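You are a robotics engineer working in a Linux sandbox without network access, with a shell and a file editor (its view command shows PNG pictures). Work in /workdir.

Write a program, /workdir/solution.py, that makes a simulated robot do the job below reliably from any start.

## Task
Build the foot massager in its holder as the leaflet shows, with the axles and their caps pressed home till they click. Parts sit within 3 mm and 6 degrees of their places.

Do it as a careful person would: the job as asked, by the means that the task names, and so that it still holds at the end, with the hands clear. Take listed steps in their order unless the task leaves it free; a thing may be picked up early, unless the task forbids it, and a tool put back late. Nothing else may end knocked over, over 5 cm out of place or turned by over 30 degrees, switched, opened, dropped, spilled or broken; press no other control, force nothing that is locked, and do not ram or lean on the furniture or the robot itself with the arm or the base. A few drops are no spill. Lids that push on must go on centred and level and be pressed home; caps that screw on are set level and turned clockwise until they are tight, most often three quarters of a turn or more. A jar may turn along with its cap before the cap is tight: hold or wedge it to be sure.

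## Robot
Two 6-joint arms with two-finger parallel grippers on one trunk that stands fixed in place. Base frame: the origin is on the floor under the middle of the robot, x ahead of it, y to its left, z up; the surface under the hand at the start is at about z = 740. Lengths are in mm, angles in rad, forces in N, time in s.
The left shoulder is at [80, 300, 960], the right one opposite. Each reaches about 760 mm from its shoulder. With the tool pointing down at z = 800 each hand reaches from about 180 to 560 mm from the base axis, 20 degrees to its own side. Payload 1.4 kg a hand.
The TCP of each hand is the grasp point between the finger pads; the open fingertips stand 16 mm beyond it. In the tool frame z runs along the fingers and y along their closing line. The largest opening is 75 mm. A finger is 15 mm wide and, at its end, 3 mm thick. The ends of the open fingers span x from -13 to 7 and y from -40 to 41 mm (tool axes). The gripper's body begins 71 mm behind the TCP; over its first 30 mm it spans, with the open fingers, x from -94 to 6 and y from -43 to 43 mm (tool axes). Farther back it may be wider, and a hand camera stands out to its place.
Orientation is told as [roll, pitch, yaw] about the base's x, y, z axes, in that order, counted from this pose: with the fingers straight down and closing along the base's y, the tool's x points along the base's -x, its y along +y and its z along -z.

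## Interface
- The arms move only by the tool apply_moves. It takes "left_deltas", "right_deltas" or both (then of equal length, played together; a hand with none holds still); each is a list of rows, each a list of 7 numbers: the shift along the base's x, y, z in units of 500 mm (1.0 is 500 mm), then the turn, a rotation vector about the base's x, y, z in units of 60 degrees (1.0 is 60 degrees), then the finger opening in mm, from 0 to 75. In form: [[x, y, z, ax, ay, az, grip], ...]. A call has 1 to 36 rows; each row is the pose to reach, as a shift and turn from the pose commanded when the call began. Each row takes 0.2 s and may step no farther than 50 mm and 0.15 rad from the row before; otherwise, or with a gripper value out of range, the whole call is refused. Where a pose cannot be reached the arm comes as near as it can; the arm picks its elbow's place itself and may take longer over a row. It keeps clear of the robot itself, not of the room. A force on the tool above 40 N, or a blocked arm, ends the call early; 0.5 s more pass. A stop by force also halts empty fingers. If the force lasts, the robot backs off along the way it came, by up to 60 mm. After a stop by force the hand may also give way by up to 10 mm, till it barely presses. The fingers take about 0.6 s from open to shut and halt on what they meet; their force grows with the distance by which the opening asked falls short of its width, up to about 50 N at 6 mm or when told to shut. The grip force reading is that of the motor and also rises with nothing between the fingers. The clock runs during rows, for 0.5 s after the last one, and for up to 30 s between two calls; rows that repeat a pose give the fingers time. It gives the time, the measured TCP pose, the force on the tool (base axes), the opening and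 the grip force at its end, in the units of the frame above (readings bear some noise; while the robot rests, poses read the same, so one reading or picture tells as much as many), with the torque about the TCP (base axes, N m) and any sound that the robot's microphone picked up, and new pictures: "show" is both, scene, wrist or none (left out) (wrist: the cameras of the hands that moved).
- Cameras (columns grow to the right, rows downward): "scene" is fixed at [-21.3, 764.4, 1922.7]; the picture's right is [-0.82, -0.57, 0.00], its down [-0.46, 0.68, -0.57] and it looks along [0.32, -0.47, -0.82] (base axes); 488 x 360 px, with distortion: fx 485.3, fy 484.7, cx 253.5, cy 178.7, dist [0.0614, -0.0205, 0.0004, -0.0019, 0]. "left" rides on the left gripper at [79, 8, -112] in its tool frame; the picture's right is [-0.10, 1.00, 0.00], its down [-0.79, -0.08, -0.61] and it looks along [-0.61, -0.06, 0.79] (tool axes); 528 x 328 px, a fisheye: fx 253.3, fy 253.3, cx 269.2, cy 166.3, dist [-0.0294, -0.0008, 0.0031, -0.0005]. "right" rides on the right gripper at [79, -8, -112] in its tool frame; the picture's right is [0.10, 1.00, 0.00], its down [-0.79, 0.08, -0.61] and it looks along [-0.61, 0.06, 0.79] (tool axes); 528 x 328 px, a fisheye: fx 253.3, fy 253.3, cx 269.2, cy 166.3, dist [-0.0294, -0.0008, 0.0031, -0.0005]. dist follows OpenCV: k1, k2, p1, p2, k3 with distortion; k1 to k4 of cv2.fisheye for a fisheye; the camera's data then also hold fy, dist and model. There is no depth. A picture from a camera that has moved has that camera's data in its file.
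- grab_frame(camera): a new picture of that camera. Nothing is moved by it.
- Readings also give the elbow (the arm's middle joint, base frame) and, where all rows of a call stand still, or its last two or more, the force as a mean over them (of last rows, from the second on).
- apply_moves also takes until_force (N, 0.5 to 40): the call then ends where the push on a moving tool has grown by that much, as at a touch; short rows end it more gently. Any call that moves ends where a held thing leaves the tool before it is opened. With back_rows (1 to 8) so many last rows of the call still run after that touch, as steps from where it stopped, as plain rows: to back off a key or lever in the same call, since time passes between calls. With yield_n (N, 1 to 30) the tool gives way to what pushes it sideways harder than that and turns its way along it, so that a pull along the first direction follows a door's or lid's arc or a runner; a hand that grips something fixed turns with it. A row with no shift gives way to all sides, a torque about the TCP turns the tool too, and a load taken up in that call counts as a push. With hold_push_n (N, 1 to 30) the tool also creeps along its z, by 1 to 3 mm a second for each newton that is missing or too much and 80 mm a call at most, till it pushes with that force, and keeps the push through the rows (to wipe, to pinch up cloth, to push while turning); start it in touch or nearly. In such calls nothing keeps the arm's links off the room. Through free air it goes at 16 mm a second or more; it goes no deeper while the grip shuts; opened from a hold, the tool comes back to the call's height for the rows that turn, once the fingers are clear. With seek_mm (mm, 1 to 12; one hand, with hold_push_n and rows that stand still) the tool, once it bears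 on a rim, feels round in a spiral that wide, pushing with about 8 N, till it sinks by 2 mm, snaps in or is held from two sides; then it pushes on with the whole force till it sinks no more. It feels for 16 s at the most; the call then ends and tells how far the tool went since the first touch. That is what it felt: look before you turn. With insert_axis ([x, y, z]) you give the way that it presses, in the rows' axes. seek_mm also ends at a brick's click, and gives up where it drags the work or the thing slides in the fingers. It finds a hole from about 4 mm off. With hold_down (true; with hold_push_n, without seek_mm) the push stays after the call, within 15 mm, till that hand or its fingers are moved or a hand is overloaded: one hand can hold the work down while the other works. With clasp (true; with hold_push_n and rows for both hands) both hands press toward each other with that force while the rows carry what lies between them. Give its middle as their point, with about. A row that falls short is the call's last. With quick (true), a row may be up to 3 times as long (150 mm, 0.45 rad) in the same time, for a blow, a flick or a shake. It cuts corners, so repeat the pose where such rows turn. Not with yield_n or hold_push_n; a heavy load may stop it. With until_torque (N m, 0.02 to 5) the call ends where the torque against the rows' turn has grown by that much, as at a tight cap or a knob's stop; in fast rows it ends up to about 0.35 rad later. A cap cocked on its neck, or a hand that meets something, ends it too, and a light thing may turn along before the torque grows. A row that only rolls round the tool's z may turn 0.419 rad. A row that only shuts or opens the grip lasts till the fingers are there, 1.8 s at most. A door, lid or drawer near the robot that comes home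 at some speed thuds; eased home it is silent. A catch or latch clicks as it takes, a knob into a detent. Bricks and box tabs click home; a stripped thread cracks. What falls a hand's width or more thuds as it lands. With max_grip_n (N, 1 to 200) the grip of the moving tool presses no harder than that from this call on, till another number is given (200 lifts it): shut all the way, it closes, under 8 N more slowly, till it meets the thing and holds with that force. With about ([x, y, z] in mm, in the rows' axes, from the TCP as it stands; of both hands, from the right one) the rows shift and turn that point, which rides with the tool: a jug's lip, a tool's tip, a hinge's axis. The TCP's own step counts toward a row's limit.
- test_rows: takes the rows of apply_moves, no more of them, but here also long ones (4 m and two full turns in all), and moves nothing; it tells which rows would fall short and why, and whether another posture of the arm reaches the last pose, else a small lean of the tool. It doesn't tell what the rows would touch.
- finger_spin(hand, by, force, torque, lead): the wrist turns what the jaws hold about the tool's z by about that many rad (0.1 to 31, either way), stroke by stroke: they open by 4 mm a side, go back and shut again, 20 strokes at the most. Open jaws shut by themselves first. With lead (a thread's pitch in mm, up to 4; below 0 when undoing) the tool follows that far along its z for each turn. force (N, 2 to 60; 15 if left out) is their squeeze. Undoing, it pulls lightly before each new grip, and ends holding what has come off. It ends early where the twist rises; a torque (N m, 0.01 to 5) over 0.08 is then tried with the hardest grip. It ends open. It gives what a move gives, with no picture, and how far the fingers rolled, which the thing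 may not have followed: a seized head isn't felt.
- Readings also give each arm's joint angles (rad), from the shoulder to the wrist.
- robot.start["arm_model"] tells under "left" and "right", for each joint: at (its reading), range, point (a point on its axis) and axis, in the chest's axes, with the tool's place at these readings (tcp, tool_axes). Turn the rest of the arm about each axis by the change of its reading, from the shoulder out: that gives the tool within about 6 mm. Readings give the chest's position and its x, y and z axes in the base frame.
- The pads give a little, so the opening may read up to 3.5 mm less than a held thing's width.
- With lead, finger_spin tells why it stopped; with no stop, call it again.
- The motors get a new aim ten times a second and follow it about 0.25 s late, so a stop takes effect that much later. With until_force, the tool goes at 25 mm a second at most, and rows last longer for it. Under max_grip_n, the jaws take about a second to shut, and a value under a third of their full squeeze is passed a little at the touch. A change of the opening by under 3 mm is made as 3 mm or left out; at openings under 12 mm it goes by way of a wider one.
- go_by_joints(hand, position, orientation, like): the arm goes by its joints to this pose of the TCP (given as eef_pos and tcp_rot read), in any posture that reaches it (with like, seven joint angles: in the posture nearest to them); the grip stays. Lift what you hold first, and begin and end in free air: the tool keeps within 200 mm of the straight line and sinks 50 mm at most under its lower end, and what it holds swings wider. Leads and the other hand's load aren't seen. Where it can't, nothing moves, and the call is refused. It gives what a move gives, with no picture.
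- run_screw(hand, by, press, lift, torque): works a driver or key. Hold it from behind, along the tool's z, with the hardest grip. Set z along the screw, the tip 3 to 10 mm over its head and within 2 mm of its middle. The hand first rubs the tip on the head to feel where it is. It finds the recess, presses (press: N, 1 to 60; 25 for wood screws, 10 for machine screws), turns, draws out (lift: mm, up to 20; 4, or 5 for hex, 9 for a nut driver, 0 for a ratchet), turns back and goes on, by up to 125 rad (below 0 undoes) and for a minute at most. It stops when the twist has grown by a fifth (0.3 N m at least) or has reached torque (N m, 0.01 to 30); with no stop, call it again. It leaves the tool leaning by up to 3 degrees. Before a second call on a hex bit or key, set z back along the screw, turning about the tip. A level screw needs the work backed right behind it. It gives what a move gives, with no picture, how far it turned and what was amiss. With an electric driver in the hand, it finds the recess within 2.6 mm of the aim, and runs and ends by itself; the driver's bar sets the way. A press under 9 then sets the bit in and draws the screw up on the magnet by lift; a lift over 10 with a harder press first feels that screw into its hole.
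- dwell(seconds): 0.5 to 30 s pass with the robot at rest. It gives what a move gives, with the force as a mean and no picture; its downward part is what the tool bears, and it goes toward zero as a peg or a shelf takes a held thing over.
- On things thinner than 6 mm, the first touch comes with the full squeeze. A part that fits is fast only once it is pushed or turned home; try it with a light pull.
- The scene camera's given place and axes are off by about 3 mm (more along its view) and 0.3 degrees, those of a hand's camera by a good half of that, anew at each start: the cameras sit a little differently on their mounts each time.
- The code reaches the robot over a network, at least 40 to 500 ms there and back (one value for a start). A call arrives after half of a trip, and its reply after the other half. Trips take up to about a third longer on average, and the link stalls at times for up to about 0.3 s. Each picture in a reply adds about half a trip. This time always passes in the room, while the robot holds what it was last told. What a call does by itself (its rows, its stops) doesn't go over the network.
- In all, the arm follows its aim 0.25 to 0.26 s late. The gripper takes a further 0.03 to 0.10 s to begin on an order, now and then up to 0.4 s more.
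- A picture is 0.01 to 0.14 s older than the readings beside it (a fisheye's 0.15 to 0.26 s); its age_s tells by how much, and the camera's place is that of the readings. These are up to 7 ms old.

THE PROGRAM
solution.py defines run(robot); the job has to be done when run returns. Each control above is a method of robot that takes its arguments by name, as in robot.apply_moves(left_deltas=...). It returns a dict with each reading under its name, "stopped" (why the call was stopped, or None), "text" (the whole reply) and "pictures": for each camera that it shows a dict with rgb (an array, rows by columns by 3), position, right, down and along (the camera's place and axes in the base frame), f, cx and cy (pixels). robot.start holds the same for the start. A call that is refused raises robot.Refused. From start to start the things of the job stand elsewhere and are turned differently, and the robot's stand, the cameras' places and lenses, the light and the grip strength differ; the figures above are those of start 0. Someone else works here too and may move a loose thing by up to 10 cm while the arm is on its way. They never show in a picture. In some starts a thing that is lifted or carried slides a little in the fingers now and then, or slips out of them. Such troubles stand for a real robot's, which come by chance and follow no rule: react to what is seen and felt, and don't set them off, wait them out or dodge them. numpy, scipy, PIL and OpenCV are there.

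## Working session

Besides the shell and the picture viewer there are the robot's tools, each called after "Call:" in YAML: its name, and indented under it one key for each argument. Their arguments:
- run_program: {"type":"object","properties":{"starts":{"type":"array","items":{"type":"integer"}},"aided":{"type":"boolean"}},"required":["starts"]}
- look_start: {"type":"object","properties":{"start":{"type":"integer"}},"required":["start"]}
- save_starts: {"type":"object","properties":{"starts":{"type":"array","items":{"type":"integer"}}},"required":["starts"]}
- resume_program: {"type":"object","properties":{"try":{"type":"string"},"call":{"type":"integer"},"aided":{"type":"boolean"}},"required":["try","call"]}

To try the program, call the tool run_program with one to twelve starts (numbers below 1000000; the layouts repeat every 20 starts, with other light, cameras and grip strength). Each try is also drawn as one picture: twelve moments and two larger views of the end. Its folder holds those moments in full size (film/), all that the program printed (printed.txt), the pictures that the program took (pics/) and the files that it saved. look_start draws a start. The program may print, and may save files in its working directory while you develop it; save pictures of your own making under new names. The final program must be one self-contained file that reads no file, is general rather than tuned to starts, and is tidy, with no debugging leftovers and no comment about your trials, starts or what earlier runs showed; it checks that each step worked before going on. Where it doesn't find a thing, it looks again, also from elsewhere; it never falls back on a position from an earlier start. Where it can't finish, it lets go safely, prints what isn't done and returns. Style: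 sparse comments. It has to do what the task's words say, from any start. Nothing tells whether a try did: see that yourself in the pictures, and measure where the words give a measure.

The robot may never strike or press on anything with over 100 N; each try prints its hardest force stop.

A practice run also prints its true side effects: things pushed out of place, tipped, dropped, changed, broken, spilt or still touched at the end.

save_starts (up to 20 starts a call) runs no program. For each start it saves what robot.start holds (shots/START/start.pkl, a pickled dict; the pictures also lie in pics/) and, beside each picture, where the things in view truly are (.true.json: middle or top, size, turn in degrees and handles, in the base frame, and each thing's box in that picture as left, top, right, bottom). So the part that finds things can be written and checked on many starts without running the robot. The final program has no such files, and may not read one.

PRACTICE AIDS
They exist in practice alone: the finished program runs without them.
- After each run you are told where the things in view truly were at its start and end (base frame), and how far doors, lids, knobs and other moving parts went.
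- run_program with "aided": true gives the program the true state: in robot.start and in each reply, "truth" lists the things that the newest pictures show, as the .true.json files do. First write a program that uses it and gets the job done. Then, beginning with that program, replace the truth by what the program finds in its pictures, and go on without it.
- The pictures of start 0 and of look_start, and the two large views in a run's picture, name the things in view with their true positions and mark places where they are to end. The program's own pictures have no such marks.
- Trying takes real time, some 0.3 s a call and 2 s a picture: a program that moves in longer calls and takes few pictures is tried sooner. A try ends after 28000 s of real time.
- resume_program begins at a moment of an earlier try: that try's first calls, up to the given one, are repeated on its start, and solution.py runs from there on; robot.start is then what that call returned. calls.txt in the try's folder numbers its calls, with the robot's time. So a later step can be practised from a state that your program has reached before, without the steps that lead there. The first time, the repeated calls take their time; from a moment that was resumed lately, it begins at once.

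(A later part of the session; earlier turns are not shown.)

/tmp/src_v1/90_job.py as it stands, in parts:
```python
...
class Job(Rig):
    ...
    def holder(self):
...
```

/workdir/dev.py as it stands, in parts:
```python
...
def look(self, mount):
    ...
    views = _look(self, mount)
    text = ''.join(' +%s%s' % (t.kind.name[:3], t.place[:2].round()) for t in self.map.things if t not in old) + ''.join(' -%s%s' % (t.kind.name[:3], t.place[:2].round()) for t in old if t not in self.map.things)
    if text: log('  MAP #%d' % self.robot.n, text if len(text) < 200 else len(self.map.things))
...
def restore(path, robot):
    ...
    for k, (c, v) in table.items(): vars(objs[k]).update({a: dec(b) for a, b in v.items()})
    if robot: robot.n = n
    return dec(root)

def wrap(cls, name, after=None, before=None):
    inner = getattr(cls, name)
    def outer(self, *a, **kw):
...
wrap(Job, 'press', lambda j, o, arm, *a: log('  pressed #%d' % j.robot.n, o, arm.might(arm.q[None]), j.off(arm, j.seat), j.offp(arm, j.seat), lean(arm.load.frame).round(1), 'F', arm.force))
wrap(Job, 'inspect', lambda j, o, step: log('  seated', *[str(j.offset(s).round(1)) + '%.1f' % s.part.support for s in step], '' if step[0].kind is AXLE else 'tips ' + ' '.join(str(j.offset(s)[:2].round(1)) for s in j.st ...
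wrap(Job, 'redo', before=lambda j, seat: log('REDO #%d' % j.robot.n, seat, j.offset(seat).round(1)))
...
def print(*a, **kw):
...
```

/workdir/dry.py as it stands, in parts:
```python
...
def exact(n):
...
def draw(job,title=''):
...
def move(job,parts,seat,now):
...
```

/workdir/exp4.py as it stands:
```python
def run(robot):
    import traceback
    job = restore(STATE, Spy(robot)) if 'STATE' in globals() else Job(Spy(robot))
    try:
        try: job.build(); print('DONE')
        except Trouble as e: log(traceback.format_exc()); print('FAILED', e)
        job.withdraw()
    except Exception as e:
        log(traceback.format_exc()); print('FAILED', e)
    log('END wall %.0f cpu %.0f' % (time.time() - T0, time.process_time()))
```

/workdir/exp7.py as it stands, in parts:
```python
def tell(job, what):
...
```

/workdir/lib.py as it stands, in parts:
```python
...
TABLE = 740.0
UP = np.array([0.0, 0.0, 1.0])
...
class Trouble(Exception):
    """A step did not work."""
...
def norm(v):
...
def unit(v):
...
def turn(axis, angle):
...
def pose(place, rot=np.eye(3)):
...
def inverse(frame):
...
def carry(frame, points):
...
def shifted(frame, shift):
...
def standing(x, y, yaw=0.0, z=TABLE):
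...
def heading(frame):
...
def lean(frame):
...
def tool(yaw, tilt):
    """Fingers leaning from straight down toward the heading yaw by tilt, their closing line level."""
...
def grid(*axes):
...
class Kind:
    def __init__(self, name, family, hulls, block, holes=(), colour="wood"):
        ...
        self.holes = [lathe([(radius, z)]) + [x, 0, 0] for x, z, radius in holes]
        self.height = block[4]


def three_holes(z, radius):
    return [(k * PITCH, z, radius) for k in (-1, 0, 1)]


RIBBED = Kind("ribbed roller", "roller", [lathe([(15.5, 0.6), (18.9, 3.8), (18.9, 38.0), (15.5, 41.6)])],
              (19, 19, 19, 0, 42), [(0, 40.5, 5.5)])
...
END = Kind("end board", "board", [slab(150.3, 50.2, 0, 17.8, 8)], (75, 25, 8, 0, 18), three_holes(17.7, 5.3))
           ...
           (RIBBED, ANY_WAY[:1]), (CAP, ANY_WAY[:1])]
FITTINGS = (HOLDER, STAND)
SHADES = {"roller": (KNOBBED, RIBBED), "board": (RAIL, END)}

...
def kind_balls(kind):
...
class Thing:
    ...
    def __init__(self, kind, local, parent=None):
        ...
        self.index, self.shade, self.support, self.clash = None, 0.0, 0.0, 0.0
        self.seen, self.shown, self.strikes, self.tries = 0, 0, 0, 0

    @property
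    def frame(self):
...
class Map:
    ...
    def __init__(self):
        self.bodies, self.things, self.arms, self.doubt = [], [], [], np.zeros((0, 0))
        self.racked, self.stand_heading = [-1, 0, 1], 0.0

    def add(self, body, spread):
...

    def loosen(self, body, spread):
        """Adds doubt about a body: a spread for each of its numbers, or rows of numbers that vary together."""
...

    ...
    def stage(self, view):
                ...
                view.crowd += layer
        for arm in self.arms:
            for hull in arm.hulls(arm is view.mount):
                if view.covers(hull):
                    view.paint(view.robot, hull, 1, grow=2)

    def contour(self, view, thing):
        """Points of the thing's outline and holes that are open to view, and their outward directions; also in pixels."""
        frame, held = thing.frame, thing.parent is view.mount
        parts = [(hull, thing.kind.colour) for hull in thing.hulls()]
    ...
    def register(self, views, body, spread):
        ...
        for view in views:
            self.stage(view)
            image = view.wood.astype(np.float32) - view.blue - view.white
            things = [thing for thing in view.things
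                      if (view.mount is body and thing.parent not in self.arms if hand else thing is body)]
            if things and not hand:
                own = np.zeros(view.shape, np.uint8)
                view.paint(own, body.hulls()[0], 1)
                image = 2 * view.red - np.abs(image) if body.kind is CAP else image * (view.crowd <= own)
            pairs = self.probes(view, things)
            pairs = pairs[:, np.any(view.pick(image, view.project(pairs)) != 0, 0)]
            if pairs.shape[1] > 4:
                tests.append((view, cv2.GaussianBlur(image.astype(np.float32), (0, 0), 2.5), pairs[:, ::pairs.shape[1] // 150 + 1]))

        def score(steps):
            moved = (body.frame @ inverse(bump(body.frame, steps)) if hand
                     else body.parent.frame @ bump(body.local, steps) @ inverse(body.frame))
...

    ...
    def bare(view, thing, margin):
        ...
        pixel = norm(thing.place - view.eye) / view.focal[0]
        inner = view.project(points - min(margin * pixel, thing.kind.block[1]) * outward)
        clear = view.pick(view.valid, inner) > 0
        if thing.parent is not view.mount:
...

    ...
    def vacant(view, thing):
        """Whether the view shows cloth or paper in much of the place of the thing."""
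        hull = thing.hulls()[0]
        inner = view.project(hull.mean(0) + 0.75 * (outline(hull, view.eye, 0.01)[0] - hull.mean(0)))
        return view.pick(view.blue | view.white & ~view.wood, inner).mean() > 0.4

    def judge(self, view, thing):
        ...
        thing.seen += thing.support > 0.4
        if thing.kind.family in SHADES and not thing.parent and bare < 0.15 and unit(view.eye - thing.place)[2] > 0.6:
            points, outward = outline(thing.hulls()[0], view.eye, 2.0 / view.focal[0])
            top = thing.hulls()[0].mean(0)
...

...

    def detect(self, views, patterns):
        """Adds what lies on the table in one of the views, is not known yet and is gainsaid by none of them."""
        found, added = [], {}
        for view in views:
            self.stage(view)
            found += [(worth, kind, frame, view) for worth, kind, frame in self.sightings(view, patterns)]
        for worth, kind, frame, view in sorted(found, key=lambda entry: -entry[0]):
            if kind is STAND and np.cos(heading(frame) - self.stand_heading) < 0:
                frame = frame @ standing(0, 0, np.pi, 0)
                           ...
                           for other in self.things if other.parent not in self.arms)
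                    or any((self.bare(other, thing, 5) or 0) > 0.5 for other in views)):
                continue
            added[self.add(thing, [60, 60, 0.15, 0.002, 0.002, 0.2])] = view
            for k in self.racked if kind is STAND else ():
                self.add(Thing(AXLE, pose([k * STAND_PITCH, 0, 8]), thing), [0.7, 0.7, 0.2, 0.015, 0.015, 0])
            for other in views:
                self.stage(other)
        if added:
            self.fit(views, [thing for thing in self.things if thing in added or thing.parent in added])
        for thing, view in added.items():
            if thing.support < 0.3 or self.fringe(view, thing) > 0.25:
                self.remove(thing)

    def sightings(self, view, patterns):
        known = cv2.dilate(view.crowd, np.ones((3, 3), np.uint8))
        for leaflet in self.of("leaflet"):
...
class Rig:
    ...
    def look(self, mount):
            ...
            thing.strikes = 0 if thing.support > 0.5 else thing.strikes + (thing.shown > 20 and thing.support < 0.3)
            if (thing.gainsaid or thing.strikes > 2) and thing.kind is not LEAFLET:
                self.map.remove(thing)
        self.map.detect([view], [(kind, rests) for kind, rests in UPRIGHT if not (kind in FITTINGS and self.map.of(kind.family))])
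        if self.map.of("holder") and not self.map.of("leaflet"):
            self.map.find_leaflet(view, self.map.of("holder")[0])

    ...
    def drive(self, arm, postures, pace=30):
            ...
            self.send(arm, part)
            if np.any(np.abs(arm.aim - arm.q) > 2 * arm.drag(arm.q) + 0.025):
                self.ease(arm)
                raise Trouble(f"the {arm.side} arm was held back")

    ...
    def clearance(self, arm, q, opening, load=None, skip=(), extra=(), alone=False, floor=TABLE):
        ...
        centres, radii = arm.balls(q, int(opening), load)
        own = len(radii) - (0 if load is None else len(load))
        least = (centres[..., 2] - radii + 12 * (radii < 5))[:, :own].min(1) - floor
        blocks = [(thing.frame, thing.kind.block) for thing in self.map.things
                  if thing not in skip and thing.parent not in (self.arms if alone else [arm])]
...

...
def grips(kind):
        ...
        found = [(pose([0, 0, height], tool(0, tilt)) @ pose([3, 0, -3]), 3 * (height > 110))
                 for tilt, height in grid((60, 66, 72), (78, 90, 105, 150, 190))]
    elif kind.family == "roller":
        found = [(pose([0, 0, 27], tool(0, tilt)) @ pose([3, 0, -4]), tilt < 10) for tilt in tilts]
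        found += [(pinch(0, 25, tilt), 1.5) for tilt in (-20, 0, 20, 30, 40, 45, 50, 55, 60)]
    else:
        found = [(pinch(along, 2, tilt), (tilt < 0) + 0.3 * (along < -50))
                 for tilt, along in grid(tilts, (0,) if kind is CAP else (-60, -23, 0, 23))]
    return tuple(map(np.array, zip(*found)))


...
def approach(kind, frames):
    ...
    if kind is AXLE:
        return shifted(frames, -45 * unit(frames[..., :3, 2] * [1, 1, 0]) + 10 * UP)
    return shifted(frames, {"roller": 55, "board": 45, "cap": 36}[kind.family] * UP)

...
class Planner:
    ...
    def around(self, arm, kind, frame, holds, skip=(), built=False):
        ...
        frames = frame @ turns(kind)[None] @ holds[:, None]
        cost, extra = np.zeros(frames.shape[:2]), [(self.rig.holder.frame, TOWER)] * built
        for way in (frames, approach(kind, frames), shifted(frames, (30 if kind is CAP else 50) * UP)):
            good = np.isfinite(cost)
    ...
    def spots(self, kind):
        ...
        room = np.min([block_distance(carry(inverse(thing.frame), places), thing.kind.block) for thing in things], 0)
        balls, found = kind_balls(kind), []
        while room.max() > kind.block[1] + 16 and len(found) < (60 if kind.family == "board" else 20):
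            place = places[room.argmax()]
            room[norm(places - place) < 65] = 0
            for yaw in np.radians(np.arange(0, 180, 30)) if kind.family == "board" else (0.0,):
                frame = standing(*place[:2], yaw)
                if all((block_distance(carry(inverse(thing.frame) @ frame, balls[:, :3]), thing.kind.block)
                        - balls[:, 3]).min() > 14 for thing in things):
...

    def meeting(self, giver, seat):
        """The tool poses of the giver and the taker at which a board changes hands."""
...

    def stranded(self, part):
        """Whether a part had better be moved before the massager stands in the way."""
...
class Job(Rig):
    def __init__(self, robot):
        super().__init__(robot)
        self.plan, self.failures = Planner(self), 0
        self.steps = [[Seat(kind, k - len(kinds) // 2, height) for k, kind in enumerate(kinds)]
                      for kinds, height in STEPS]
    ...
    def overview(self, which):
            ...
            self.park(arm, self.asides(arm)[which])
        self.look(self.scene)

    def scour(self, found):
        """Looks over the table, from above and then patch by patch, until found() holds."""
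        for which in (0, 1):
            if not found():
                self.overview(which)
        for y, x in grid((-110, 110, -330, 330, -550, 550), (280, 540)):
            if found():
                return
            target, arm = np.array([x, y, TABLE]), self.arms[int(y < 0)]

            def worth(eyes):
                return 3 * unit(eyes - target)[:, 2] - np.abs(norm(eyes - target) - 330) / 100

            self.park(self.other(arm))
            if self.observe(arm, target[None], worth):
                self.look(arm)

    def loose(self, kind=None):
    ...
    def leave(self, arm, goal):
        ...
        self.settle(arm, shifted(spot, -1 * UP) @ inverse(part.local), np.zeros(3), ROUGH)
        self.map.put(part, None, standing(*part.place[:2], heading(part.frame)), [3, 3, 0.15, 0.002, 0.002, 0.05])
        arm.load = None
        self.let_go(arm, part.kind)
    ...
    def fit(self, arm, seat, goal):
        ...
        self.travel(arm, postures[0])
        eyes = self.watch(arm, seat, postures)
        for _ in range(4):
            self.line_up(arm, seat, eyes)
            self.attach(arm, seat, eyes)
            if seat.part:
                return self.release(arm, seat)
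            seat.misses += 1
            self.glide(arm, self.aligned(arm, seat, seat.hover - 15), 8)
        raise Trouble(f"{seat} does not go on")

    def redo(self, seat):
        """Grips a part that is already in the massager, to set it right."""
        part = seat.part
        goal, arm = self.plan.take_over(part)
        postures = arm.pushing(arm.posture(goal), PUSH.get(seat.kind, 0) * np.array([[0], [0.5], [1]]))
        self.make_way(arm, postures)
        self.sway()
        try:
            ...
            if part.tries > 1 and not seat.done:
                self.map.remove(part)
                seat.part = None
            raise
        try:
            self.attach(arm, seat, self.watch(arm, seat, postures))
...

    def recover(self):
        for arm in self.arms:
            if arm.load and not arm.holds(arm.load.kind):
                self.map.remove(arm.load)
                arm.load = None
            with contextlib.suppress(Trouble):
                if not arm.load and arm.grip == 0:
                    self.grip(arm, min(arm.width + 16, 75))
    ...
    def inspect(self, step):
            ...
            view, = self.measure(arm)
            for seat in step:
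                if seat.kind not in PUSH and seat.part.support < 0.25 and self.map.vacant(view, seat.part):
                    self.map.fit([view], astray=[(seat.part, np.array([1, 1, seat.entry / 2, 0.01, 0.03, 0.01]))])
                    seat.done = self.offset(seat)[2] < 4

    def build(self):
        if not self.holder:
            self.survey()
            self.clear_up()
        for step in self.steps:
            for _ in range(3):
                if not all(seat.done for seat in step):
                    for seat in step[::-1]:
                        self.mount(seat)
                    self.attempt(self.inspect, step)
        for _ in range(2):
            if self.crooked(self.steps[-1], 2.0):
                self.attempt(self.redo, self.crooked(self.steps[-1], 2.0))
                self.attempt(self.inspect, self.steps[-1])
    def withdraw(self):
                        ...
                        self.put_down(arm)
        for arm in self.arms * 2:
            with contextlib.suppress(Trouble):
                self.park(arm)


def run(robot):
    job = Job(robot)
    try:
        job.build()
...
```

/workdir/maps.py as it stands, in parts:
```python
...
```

View /workdir/runs/026_start28/o588_right.jpg

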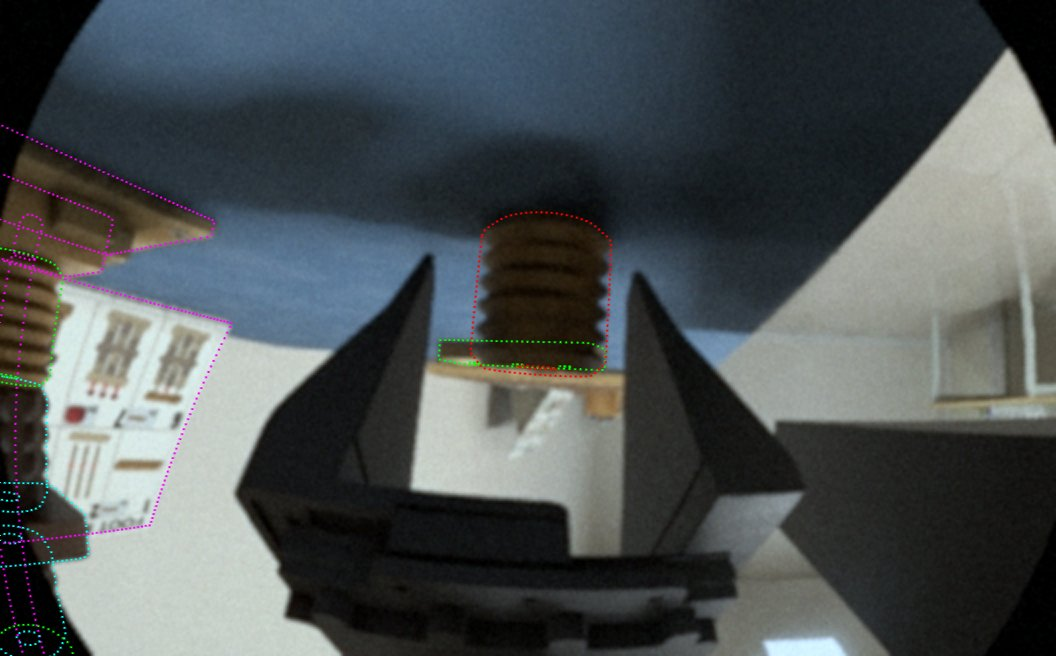

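```bash
cd /workdir && cp -r src src_027 && cat > ed.py <<'EOF'
def sub(f, a, b):
    f = f if f.endswith('.py') else __import__('glob').glob('/workdir/src/%s_*.py' % f)[0]
    s = open(f).read(); assert s.count(a) == 1, (f, a, s.count(a)); open(f, 'w').write(s.replace(a, b))
EOF
python3 - <<'EOF'
from ed import sub
sub('50', '''        inner = view.project(points - min(margin * pixel, thing.kind.block[1]) * outward)
''', '''        inner = view.project(points - min(max(margin * pixel, thing.kind.grooves), thing.kind.block[1]) * outward)
''')
sub('20', '''        self.height = block[4]
''', '''        self.height, self.grooves = block[4], 4.5 * (family == "roller")
''')
sub('70', '''            if np.any(np.abs(arm.aim - arm.q) > 2 * arm.drag(arm.q) + 0.025):
''', '''            lag = arm.aim - arm.q
            if np.any(np.abs(lag) > 2 * arm.drag(arm.q) + 0.025) and norm(arm.jacobian(arm.q) @ lag * SELF_SPAN) > 17:
''')
# fallen parts
sub('20', '''def three_holes(z, radius):''', '''def end_for_end(kind):
    return pose(kind.height * UP, turn(1, np.pi))


def lying(kind, step):
    """Poses of a round part on its side with its middle over the origin, at headings step degrees apart."""
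    yaws = np.radians(np.arange(0, 360 if kind is CAP else 180, step))
    return standing(0, 0, yaws, 0) @ pose([-kind.height / 2, 0, kind.block[1]], turn(1, np.pi / 2))


def three_holes(z, radius):''')
sub('20', '''FITTINGS = (HOLDER, STAND)
''', '''TOPPLED = [(RIBBED, lying(RIBBED, 10)), (AXLE, lying(AXLE, 1.5)), (CAP, [end_for_end(CAP), *lying(CAP, 15)])]
FITTINGS = (HOLDER, STAND)
''')
sub('50', '''        self.seen, self.shown, self.strikes, self.tries = 0, 0, 0, 0
''', '''        self.seen, self.shown, self.strikes, self.tries = 0, 0, 0, 0
        self.fallen, self.examined = False, False
''')
sub('50', '''        self.racked, self.stand_heading = [-1, 0, 1], 0.0
''', '''        self.racked, self.stand_heading, self.lost = [-1, 0, 1], 0.0, []
''')
sub('50', '''    def loosen(self, body, spread):''', '''    def lose(self, part):
        """Takes a part off the map that may now lie anywhere and any way up."""
        self.remove(part)
        self.lost.append(part.kind)

    def loosen(self, body, spread):''')
sub('50', '''        if thing.kind.family in SHADES and not thing.parent and bare < 0.15 and unit(view.eye - thing.place)[2] > 0.6:
''', '''        from_above = not thing.parent and not thing.fallen and unit(view.eye - thing.place)[2] > 0.6
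        if thing.kind.family in SHADES and from_above and bare < 0.15:
''')
sub('50', '''    def detect(self, views, patterns):
        """Adds what lies on the table in one of the views, is not known yet and is gainsaid by none of them."""
        found, added = [], {}
        for view in views:
            self.stage(view)
            found += [(worth, kind, frame, view) for worth, kind, frame in self.sightings(view, patterns)]
        for worth, kind, frame, view in sorted(found, key=lambda entry: -entry[0]):
''', '''    def detect(self, view):
        """Adds what lies on the table in the view and is not known yet."""
        self.stage(view)
        added = []
        for _, kind, frame in sorted(self.sightings(view), key=lambda sighting: -sighting[0]):
''')
sub('50', '''                    or any((self.bare(other, thing, 5) or 0) > 0.5 for other in views)):
                continue
            added[self.add(thing, [60, 60, 0.15, 0.002, 0.002, 0.2])] = view
''', '''                    or (self.bare(view, thing, 5) or 0) > 0.5):
                continue
            added.append(self.add(thing, [60, 60, 0.15, 0.002, 0.002, 0.2]))
''')
sub('50', '''            for other in views:
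                self.stage(other)
        if added:
            self.fit(views, [thing for thing in self.things if thing in added or thing.parent in added])
        for thing, view in added.items():
            if thing.support < 0.3 or self.fringe(view, thing) > 0.25:
                self.remove(thing)

    def sightings(self, view, patterns):
''', '''            self.stage(view)
        if added:
            self.fit([view], [thing for thing in self.things if thing in added or thing.parent in added])
        for thing in added:
            lost = [kind for kind in self.lost if kind.family == thing.kind.family]
            if thing.support < 0.3 or self.fringe(view, thing) > 0.25:
                self.remove(thing)
            elif lost:
                thing.kind, thing.fallen = thing.kind if thing.kind in lost else lost[0], True
                self.lost.remove(thing.kind)

    def sightings(self, view):
        patterns = [(kind, rests) for kind, rests in UPRIGHT if not (kind in FITTINGS and self.of(kind.family))]
        patterns += [(kind, rests) for kind, rests in TOPPLED if kind.family in {lost.family for lost in self.lost}]
''')
sub('70', '''            if (thing.gainsaid or thing.strikes > 2) and thing.kind is not LEAFLET:
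                self.map.remove(thing)
        self.map.detect([view], [(kind, rests) for kind, rests in UPRIGHT if not (kind in FITTINGS and self.map.of(kind.family))])
''', '''            if (thing.gainsaid or thing.strikes > 2) and thing.kind is not LEAFLET:
                toppled = thing.fallen or self.map.lost and thing.seen > 2 and thing.kind is not STAND
                (self.map.lose if toppled else self.map.remove)(thing)
        self.map.detect(view)
''')
sub('70', '''        own = len(radii) - (0 if load is None else len(load))
        least = (centres[..., 2] - radii + 12 * (radii < 5))[:, :own].min(1) - floor
''', '''        low = (radii < 5) | (np.arange(len(radii)) >= len(radii) - (0 if load is None else len(load)))
        least = (centres[..., 2] - radii + 12 * low).min(1) - floor
''')
sub('80', '''                 for tilt, height in grid((60, 66, 72), (78, 90, 105, 150, 190))]
''', '''                 for tilt, height in grid((60, 66, 72), (78, 90, 105, 150, 190))]
        found += [(pose([0, 0, height], tool(0, tilt)) @ pose([1, 0, -11 - 7 * np.cos(np.radians(tilt))]), 6)
                  for tilt, height in grid((74, 82, 90), (105, 150, 190))]
''')
sub('80', '''                 for tilt, along in grid(tilts, (0,) if kind is CAP else (-60, -23, 0, 23))]
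''', '''                 for tilt, along in grid(tilts, (0,) if kind is CAP else (-60, -23, 0, 23))]
        found += [(end_for_end(CAP) @ pinch(0, 2, tilt), 2) for tilt in (35, 45, 55) if kind is CAP]
''')
sub('80', '''        return shifted(frames, -45 * unit(frames[..., :3, 2] * [1, 1, 0]) + 10 * UP)
''', '''        return frames @ pose([0, 0, -47])
''')
sub('80', '''        cost, extra = np.zeros(frames.shape[:2]), [(self.rig.holder.frame, TOWER)] * built
''', '''        tips = (frames @ pose(grid((-8, 6), (-17, 17), (16,)))[:, None, None])[..., 2, 3].min(0)
        cost = np.where((tips > TABLE - 2) & (np.abs(frames[..., 2, 1]) < 0.15), 0, np.inf)
        extra = [(self.rig.holder.frame, TOWER)] * built
''')
sub('80', '''        balls, found = kind_balls(kind), []
        while room.max() > kind.block[1] + 16 and len(found) < (60 if kind.family == "board" else 20):
            place = places[room.argmax()]
            room[norm(places - place) < 65] = 0
            for yaw in np.radians(np.arange(0, 180, 30)) if kind.family == "board" else (0.0,):
                frame = standing(*place[:2], yaw)
''', '''        balls, found, rests = kind_balls(kind), [], ANY_WAY[::6] if kind.family == "board" else ANY_WAY[:1]
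        if kind is AXLE or kind is CAP and any(cap.fallen for cap in self.rig.map.of("cap")):
            rests = shifted(lying(kind, 30), 11 * UP) if kind is AXLE else [*rests, *lying(kind, 60)]
        while room.max() > kind.block[1] + 16 and len(found) < min(20 * len(rests), 60):
            place = places[room.argmax()]
            room[norm(places - place) < 65] = 0
            for frame in standing(*place[:2]) @ rests:
''')
sub('80', '''    def meeting(self, giver, seat):''', '''    def unload(self, arm):
        """The tool pose that sets the load down on any free place."""
        kind, hold = arm.load.kind, inverse(arm.load.local)[None]
        options = [option for spot in self.spots(kind) for option in zip(*self.at_table(arm, kind, spot, hold))]
        return self.choose(options, f"there is no place for the {kind.name}")[0]

    def meeting(self, giver, seat):''')
f = '90'
sub(f, '''            target, arm = np.array([x, y, TABLE]), self.arms[int(y < 0)]

            def worth(eyes):
                return 3 * unit(eyes - target)[:, 2] - np.abs(norm(eyes - target) - 330) / 100

            self.park(self.other(arm))
            if self.observe(arm, target[None], worth):
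                self.look(arm)
''', '''            arm = self.peer(np.array([x, y, TABLE]), 330, 1.0)
            if arm:
                self.look(arm)

    def peer(self, target, distance, steepness):
        """Aims the nearer hand's camera at a place on the table; gives that arm if it got there."""
        def worth(eyes):
            return -3 * np.abs(unit(eyes - target)[:, 2] - steepness) - 3.3 * np.abs(norm(eyes - target) / distance - 1)

        arm = self.arms[int(target[1] < 0)]
        self.park(self.other(arm))
        return arm if self.observe(arm, target[None], worth) else None

    def examine(self, part):
        """Finds a fallen part anew from close by, where it shows which way up it lies."""
        arm = self.peer(part.hulls()[0].mean(0), 150 + part.kind.height / 2, 0.75)
        if arm:
            known = list(self.map.things)
            self.map.lose(part)
            self.look(arm)
            for thing in self.map.things:
                thing.examined |= thing not in known
''')
sub(f, '''        self.look(self.scene)
        self.scour(lambda: self.loose(seat.kind))
''', '''        self.look(self.scene)
        self.scour(lambda: self.loose(seat.kind) and (self.sought == self.slips or not self.map.lost))
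        self.sought = self.slips
        for part in self.loose(seat.kind):
            if part.fallen and not part.examined and part in self.map.things:
                self.examine(part)
        for part in self.loose(seat.kind):
            self.plan.orient(part)
''')
sub(f, '''        self.plan, self.failures = Planner(self), 0
''', '''        self.plan, self.failures, self.slips, self.sought = Planner(self), 0, 0, 0
''')
sub('80', '''    def stranded(self, part):''', '''    def orient(self, part):
        """Of a lying roller or axle either end may become the top."""
        if part.kind is not CAP and lean(part.frame) > 45:
            ways = [part.local, part.local @ end_for_end(part.kind)]
            efforts = [self.effort(Thing(part.kind, way), [part]) + self.whim * self.rig.draw.random() for way in ways]
            part.local = ways[np.argmin(efforts)]

    def stranded(self, part):''')
sub(f, '''        self.map.put(part, None, standing(*part.place[:2], heading(part.frame)), [3, 3, 0.15, 0.002, 0.002, 0.05])
''', '''        self.map.put(part, None, shifted(spot, (part.place - spot[:3, 3]) * [1, 1, 0]), [3, 3, 0.15, 0.002, 0.002, 0.06])
''')
sub(f, '''    def recover(self):
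        for arm in self.arms:
            if arm.load and not arm.holds(arm.load.kind):
                self.map.remove(arm.load)
                arm.load = None
            with contextlib.suppress(Trouble):
''', '''    def lose(self, part):
        self.map.lose(part)
        self.slips += 1
        for seat in self.seats:
            if seat.part is part:
                seat.part, seat.done = None, False

    def recover(self):
        """Notes what has slipped out of a hand, and lifts the hands clear."""
        for arm in self.arms:
            with contextlib.suppress(Trouble):
                if arm.load:
                    self.ease(arm)
            if arm.load and not arm.holds(arm.load.kind):
                self.lose(arm.load)
                arm.load = None
            with contextlib.suppress(Trouble):
''')
sub(f, '''                self.map.remove(part)
                seat.part = None
            raise
''', '''                self.lose(part)
            raise
''')
sub(f, '''        eyes = self.watch(arm, seat, postures)
        for _ in range(4):
            self.line_up(arm, seat, eyes)
            self.attach(arm, seat, eyes)
            if seat.part:
                return self.release(arm, seat)
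            seat.misses += 1
            self.glide(arm, self.aligned(arm, seat, seat.hover - 15), 8)
        raise Trouble(f"{seat} does not go on")
''', '''        try:
            eyes = self.watch(arm, seat, postures)
            for _ in range(4):
                self.line_up(arm, seat, eyes)
                self.attach(arm, seat, eyes)
                if seat.part:
                    return
                seat.misses += 1
                self.glide(arm, self.aligned(arm, seat, seat.hover - 15), 8)
            raise Trouble(f"{seat} does not go on")
        finally:
            # What slips out over its place may fall into it; the next look will tell.
            if not seat.part and not arm.holds(seat.kind):
                seat.part, seat.done = arm.load, seat.kind not in PUSH
            if seat.part:
                self.release(arm, seat)
''')
sub(f, '''                    seat.done = self.offset(seat)[2] < 4
''', '''                    seat.done = self.offset(seat)[2] < 4
                    if seat.part.support < 0.25 and self.map.vacant(view, seat.part):
                        self.lose(seat.part)
''')
sub(f, '''        for arm in self.arms:
            for _ in range(2):
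                with contextlib.suppress(Trouble):
                    self.recover() if arm.load and not arm.holds(arm.load.kind) else None
                    if arm.load:
                        self.put_down(arm)
        for arm in self.arms * 2:
''', '''        for arm in self.arms * 2:
            try:
                if arm.load:
                    self.leave(arm, self.plan.unload(arm))
            except Trouble:
                self.recover()
        for arm in self.arms * 2:
''')
sub('dev.py', "    if robot: robot.n = n\n", '''    if robot: robot.n = n
    for o in objs.values():
        for a, b in {'Thing': dict(fallen=False, examined=False), 'Map': dict(lost=[]), 'Job': dict(slips=0, sought=0),
                     'Seat': dict(misses=0, hover=60.0 if getattr(o, 'kind', 0) is AXLE else 30.0)}.get(type(o).__name__, {}).items(): vars(o).setdefault(a, b)
''')
sub('dev.py', "' +%s%s' % (t.kind.name[:3], t.place[:2].round())", "' +%s%s%s' % (t.kind.name[:3], t.place[:2].round(), '%s%.2f' % (t.frame[:3, 2], t.support) if t.fallen else '')")
EOF
python3 build.py dev.py exp4.py; cat dry.py; python3 - <<'EOF'
from dbg import *
for kind in (RIBBED,END,CAP,AXLE):
    h=grips(kind)[0]
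    for name,fr in (('up',np.eye(4)),('lying',lying(kind,30)[0])):
        if kind is END and name!='up': continue
        f=fr@h
        print(kind.name,name,(f@pose(grid((-8,6),(-17,17),(16,)))[:,None])[...,2,3].min(0).round(1))
EOF
```

```text
2229 lines
from maps import *
import sys,os
def exact(n):
    f='/tmp/layout%d.pkl'%n
    if not os.path.exists(f):
        M=layout(n).map
        keep=[(t.kind.name,t.frame) for t in M.things if t.kind in (HOLDER,STAND,CAP,LEAFLET)]
        T=truth(n)
        ax=[np.array(t['centre']) for t in T if 'axle' in t['name']]
        if not M.of('stand'):
            d=ax[1]-ax[0]; keep.append((STAND.name,standing(*ax[1][:2],np.arctan2(d[1],d[0]))))
        keep+=[(t['name'],standing(*t['centre'][:2],np.radians(t['yaw']))) for t in T if 'axle' not in t['name']]
        pickle.dump(keep,open(f,'wb'))
    job=Job(Fake(n)); M=job.map
    K={k.name:k for k in (RIBBED,KNOBBED,END,RAIL,CAP,HOLDER,STAND,LEAFLET)}
    for name,frame in pickle.load(open(f,'rb')):
        t=M.add(Thing(K[name],frame),np.ones(6))
        if t.kind is STAND:
            for k in (-1,0,1): M.add(Thing(AXLE,pose([k*STAND_PITCH,0,8]),t),np.ones(6))
    job.holder=M.of('holder')[0]
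    for a in job.arms:
        a.q=job.perch(a,-25); a.nudge(np.zeros(len(a.index)))
    return job
def draw(job,title=''):
    im=np.full((330,660,3),255,np.uint8)
    P=lambda p: np.rint(np.c_[330-p[:,1]/2,400-p[:,0]/2]).astype(np.int32)
    cv2.fillPoly(im,[P(np.array([[0,-440],[160,-440],[160,440],[0,440]]))],(200,200,200))
    for x in range(200,800,100): cv2.line(im,*map(tuple,P(np.array([[x,-700],[x,700]])).tolist()),(230,230,230))
    for y in range(-600,700,100): cv2.line(im,*map(tuple,P(np.array([[150,y],[800,y]])).tolist()),(230,230,230) if y else (180,180,180))
    col={RIBBED:(0,180,220),KNOBBED:(0,60,120),END:(0,180,220),RAIL:(0,60,120),CAP:(0,0,255),HOLDER:(0,160,0),STAND:(200,0,200),LEAFLET:(255,200,200),AXLE:(0,0,0)}
    for t in sorted(job.map.things,key=lambda t:-t.kind.block[0]):
        cv2.fillPoly(im,[cv2.convexHull(P(t.hulls()[0]))],col[t.kind])
    cv2.putText(im,title,(5,25),0,.8,(0,0,0),2)
    return im
def move(job,parts,seat,now):
    arm,part,goal=job.plan.fetch(parts,seat,now)
    hold=inverse(goal)@part.frame; text=''
    room=job.clearance(arm,arm.posture(goal[None]),OPENING[part.kind.family],skip=[part],alone=True)[0]
    part.parent,part.local,arm.load=arm,hold,part
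    try:
        action,end=job.plan.deliver(arm,seat,now)
        text+=arm.side[0]+('<%d>'%room if room<4 else '')
        if action=='pass':
            give,take=job.plan.meeting(arm,seat)
            hold=inverse(take)@give@hold; arm.load=None; arm=job.other(arm)
            part.parent,part.local,arm.load=arm,hold,part
            action,end=job.plan.deliver(arm,seat); text+='>'+arm.side[0]
    except Trouble:
        job.map.remove(part); raise
    finally: arm.load=None
    if action=='fit':
        c=job.plan.at_seat(arm,seat,inverse(hold)[None])[0][0]
        if c>1.5: text+='%d'%c
        if seat.kind in PUSH:
            m=arm.might(arm.posture(end[None]))[0]
            if m<PUSH[seat.kind]-4: text+='(%d)'%m
        part.parent,part.local=job.holder,seat.local; seat.part=part
    else: part.parent,part.local=None,end@hold
    return text
def dry(n,shift=(0,0)):
    t0=time.process_time()
    job=exact(n); M=job.map
    for t in M.things:
        if not t.parent: t.local=shifted(t.local,np.r_[shift,0])
    if min(t.hulls()[0][:,0].min() for t in M.things)<135 or not(365<job.holder.place[0]<545 and -260<job.holder.place[1]<170): return
    out=[]
    for k in range(6):
        part=next(filter(job.plan.stranded,job.loose()),None)
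        if not part: break
        at=part.place[:2].round()
        try: out.append('S%s'%at+move(job,[part],job.seat_for(part),False)+str(part.place[:2].round()))
        except Trouble as e: out.append('S!%s'%at)
    for step in job.steps:
        for seat in step[::-1]:
            text=''
            for k in range(4):
                try:
                    parts=job.loose(seat.kind)
                    if not parts: text+='?'; break
                    if len(parts)==1:
                        o=job.plan.obstacle(parts[0],job.loose())
                        if o: text+='O'+move(job,[o],job.seat_for(o),False)+'.'
                    text+=move(job,parts,seat,True)
                    if seat.part: break
                except Trouble as e:
                    text+='!'+str(e)[:12]+str([p.place[:2].round().tolist() for p in parts]); break
            out.append(text)
        out.append('|')
    print(n,shift if any(shift) else '',' '.join(out),'%.0fs'%(time.process_time()-t0),flush=True)
if __name__=='__main__':
    for n in map(int,sys.argv[1:]): dry(n)
ribbed roller up [14.1 14.  14.3 15.  13.6 13.1 12.6 12.3 12.1 12.  12.  12.2 12.4 12.7 23.3 25.  25.3 25.5 25.6 25.7 25.8 25.8 25.9]
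ribbed roller lying [20.7 18.4 16.2 14.  12.  11.1 10.2  9.4  8.7  8.   7.5  7.   6.6  6.3 11.3  9.   7.9  7.8  8.1  8.4  8.7  9.2  9.7]
end board up [-0.5 -0.5 -0.5 -0.5  0.3  0.3  0.3  0.3  1.1  1.1  1.1  1.1  2.   2.   2.   2.   2.2  2.2  2.2  2.2  2.3  2.3  2.3  2.3  2.3  2.3  2.3  2.3  2.4  2.4  2.4  2.4  2.5  2.5  2.5  2.5  2.6  2.6  2.6
  2.6  2.6  2.6  2.6  2.6  2.7  2.7  2.7  2.7  2.8  2.8  2.8  2.8  2.8  2.8  2.8  2.8]
cap up [-0.5  0.3  1.1  2.   2.2  2.3  2.3  2.4  2.5  2.6  2.6  2.7  2.8  2.8  5.4  3.4  1.7]
cap lying [ 4.8  3.3  2.   1.   0.3  0.  -0.1 -0.2 -0.2 -0.1  0.1  0.4  0.7  1.2 10.6 11.7 12.8]
axle up [ 63.7  75.7  90.7 135.7 175.7  64.5  76.5  91.5 136.5 176.5  65.4  77.4  92.4 137.4 177.4  97.4 142.4 182.4  97.5 142.5 182.5  98.  143.  183. ]
axle lying [-8.8 -8.8 -8.8 -8.8 -8.8 -8.9 -8.9 -8.9 -8.9 -8.9 -8.9 -8.9 -8.9 -8.9 -8.9  0.1  0.1  0.1  0.   0.   0.   0.   0.   0. ]
```

```bash
cd /workdir && python3 - <<'EOF'
from ed import sub
f='90'
sub(f, '''            if not seat.part and not arm.holds(seat.kind):
                seat.part, seat.done = arm.load, seat.kind not in PUSH
''', '''            if not arm.holds(seat.kind):
                seat.part = arm.load
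''')
sub(f, '''        if seat.part:
            return self.redo(seat)
        arm = next''', '''        if seat.part and seat.kind not in PUSH:
            self.inspect([seat])
        if seat.part:
            return seat.done or self.redo(seat)
        arm = next''')
sub(f, '''            for seat in step:
                if seat.kind not in PUSH and seat.part.support < 0.25 and self.map.vacant(view, seat.part):
                    self.map.fit([view], astray=[(seat.part, np.array([1, 1, seat.entry / 2, 0.01, 0.03, 0.01]))])
                    seat.done = self.offset(seat)[2] < 4
                    if seat.part.support < 0.25 and self.map.vacant(view, seat.part):
                        self.lose(seat.part)
''', '''            for seat in step if step[0].kind not in PUSH else ():
                if self.map.vacant(view, seat.part):
                    self.map.fit([view], astray=[(seat.part, np.array([1, 1, seat.entry / 2, 0.01, 0.03, 0.01]))])
                seat.done = self.offset(seat)[2] < 4
                if self.map.vacant(view, seat.part):
                    self.lose(seat.part)
''')
sub('50', '''        """Whether the view shows cloth or paper in much of the place of the thing."""''', '''        """Whether the view lacks the thing's outline and shows cloth or paper in much of its place."""''')
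sub('50', '''        return view.pick(view.blue | view.white & ~view.wood, inner).mean() > 0.4''', '''        return thing.support < 0.25 and view.pick(view.blue | view.white & ~view.wood, inner).mean() > 0.4''')
sub(f, '''        for step in self.steps:
            for _ in range(3):
                if not all(seat.done for seat in step):
                    for seat in step[::-1]:
                        self.mount(seat)
                    self.attempt(self.inspect, step)
''', '''        for step in self.steps:
            rounds = itertools.count(1)
            while not all(seat.done for seat in step):
                if next(rounds) > 4:
                    raise Trouble(f"the {step[0].kind.name} and its like do not stay in place")
                for seat in step[::-1]:
                    self.mount(seat)
                self.attempt(self.inspect, step)
''')
sub('dev.py', "for s in step], ''", "for s in step if s.part], ''")
EOF
python3 build.py dev.py exp4.py
cat > dry2.py <<'EOF'
from dry import *
def test(n,kind,way,seed):
    job=exact(n); M=job.map; rng=np.random.default_rng(seed)
    seats=[s for s in job.seats if s.kind is kind]; seat=seats[rng.integers(len(seats))]
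    for step in job.steps:
        if seat in step: break
        for s in step:
            p=job.loose(s.kind)
            if p: p[0].parent,p[0].local=job.holder,s.local; s.part=p[0]
    if job.loose(kind): M.remove(job.loose(kind)[0])
    rest=lying(kind,360)[0] if way=='lying' else end_for_end(kind)
    balls=kind_balls(kind)
    while True:
        fr=standing(rng.uniform(230,600),rng.uniform(-450,450),rng.uniform(0,7))@rest
        if all((block_distance(carry(inverse(t.frame)@fr,balls[:,:3]),t.kind.block)-balls[:,3]).min()>3 for t in M.things): break
    part=M.add(Thing(kind,fr),np.ones(6)); part.fallen=True; text=''; t0=time.process_time()
    at=carry(fr,kind.height/2*UP)[:2].round()
    for k in range(4):
        try:
            job.plan.orient(part)
            o=job.plan.obstacle(part,job.loose())
            if o: text+='O'+move(job,[o],job.seat_for(o),False)+'.'
            text+=move(job,[part],seat,True)+' '
            if seat.part: break
        except Trouble as e: text+='!'+str(e); break
    print(n,kind.name[:4],way,at,fr[:2,2].round(1),text,'' if seat.part else 'FAIL','%.0fs'%(time.process_time()-t0),flush=True)
if __name__=='__main__':
    kind,way={'r':(RIBBED,'lying'),'a':(AXLE,'lying'),'c':(CAP,'lying'),'u':(CAP,'up')}[sys.argv[1]]
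    for n in range(20): test(n,kind,way,n+100)
EOF
nproc; for k in r a c u; do (OMP_NUM_THREADS=1 OPENBLAS_NUM_THREADS=1 timeout 550 python3 dry2.py $k > /tmp/dry2_$k.txt 2>&1 &) ; done; sleep 100; cat /tmp/dry2_[racu].txt | cut -c1-150
```

```text
2233 lines
2
0 axle lying [567. 169.] [0.2 1. ] Ol.!no axle is within reach FAIL 11s
1 axle lying [ 374. -131.] [-0.1 -1. ] r2(36)   2s
2 axle lying [447. 291.] [-0.5  0.9] l1   2s
3 axle lying [475. 181.] [-1.   0.1] !no axle is within reach FAIL 1s
4 axle lying [369. 228.] [ 0.4 -0.9] l2(36)   2s
5 axle lying [ 597. -363.] [-0.9 -0.4] !no axle is within reach FAIL 1s
6 axle lying [ 245. -339.] [-1.  -0.1] r   1s
7 axle lying [ 412. -381.] [-1.   0.2] r4(30)   2s
8 axle lying [ 464. -344.] [-0.8  0.6] r3(34)   2s
9 axle lying [ 585. -329.] [-1.  0.] !no axle is within reach FAIL 2s
10 axle lying [319. 339.] [0.9 0.5] l4(26)   2s
11 axle lying [ 514. -352.] [ 0.8 -0.6] r5(28)   2s
12 axle lying [542. 269.] [1.  0.1] l7(16)   2s
13 axle lying [400. 449.] [-0.9 -0.3] l4(26)   2s
14 axle lying [ 289. -441.] [-0.7 -0.7] r1   2s
15 axle lying [ 230. -344.] [-0.3 -0.9] r2(36)   2s
16 axle lying [554. 411.] [0.9 0.4] !no axle is within reach FAIL 1s
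17 axle lying [267. 371.] [0.6 0.8] l2(34)   2s
18 axle lying [ 426. -417.] [-0. -1.] r2(36)   2s
19 axle lying [501. 287.] [0.5 0.8] l3(28)   2s
0 cap lying [590.  87.] [ 0.7 -0.7] !no cap is within reach FAIL 2s
1 cap lying [363. 256.] [-0.5 -0.8] l1   0s
2 cap lying [447. 291.] [-0.5  0.9] l1   3s
3 cap lying [ 313. -286.] [ 1.  -0.3] r1   2s
4 cap lying [ 486. -256.] [0.6 0.8] !no cap is within reach FAIL 2s
5 cap lying [ 597. -363.] [-0.9 -0.4] !no cap is within reach FAIL 3s
6 cap lying [ 245. -339.] [-1.  -0.1] !no cap is within reach FAIL 2s
7 cap lying [407.   2.] [ 0.4 -0.9] r1   2s
8 cap lying [ 464. -344.] [-0.8  0.6] !no cap is within reach FAIL 2s
9 cap lying [541. 225.] [-0.7  0.7] !no cap is within reach FAIL 2s
10 cap lying [420. 191.] [-0.9 -0.4] !no cap is within reach FAIL 2s
11 cap lying [293.   5.] [-0.1 -1. ] !no cap is within reach FAIL 2s
12 cap lying [542. 269.] [1.  0.1] !no cap is within reach FAIL 2s
13 cap lying [ 286. -320.] [-0.4 -0.9] r1   0s
14 cap lying [283. -60.] [ 0.2 -1. ] r1   2s
15 cap lying [ 230. -344.] [-0.3 -0.9] r r1   5s
16 cap lying [554. 411.] [0.9 0.4] !no cap is within reach FAIL 2s
17 cap lying [288.  94.] [-0.8  0.6] !no cap is within reach FAIL 2s
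18 cap lying [ 577. -200.] [0.1 1. ] !no cap is within reach FAIL 2s
19 cap lying [501. 287.] [0.5 0.8] l l5(24)   8s
0 ribb lying [590.  87.] [ 0.7 -0.7] !no ribbed roller is within reach FAIL 5s
1 ribb lying [363. 256.] [-0.5 -0.8] Or.l<3>   8s
2 ribb lying [447. 291.] [-0.5  0.9] l   5s
3 ribb lying [ 313. -286.] [ 1.  -0.3] r   0s
4 ribb lying [ 486. -256.] [0.6 0.8] !no ribbed roller is within reach FAIL 5s
5 ribb lying [ 597. -363.] [-0.9 -0.4] !no ribbed roller is within reach FAIL 4s
6 ribb lying [ 245. -339.] [-1.  -0.1] r   0s
7 ribb lying [ 412. -381.] [-1.   0.2] !no ribbed roller is within reach FAIL 4s
8 ribb lying [ 464. -344.] [-0.8  0.6] !no ribbed roller is within reach FAIL 5s
9 ribb lying [541. 225.] [-0.7  0.7] !no ribbed roller is within reach FAIL 5s
10 ribb lying [420. 191.] [-0.9 -0.4] !no ribbed roller is within reach FAIL 3s
11 ribb lying [ 514. -352.] [ 0.8 -0.6] !no ribbed roller is within reach FAIL 4s
12 ribb lying [542. 269.] [1.  0.1] !no ribbed roller is within reach FAIL 3s
0 cap up [590.  87.] [ 0. -0.] l<-2> l1   5s
1 cap up [363. 256.] [-0. -0.] r<-2> r1   4s
2 cap up [447. 291.] [-0.  0.] l<-2> l1   5s
3 cap up [ 313. -286.] [ 0. -0.] l<-2> l1   5s
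4 cap up [ 486. -256.] [0. 0.] !no cap is within reach FAIL 2s
5 cap up [ 597. -363.] [-0. -0.] r<-2> r1   5s
6 cap up [ 245. -339.] [-0. -0.] !no cap is within reach FAIL 2s
7 cap up [407.   2.] [ 0. -0.] l<-2> l1   4s
8 cap up [ 464. -344.] [-0.  0.] r<-2> r1   4s
9 cap up [541. 225.] [-0.  0.] l<-2> l1   4s
10 cap up [420. 191.] [-0. -0.] !the cap can be neither fitted nor set down as it is held FAIL 3s
11 cap up [293.   5.] [-0. -0.] l<-2> l1   4s
```

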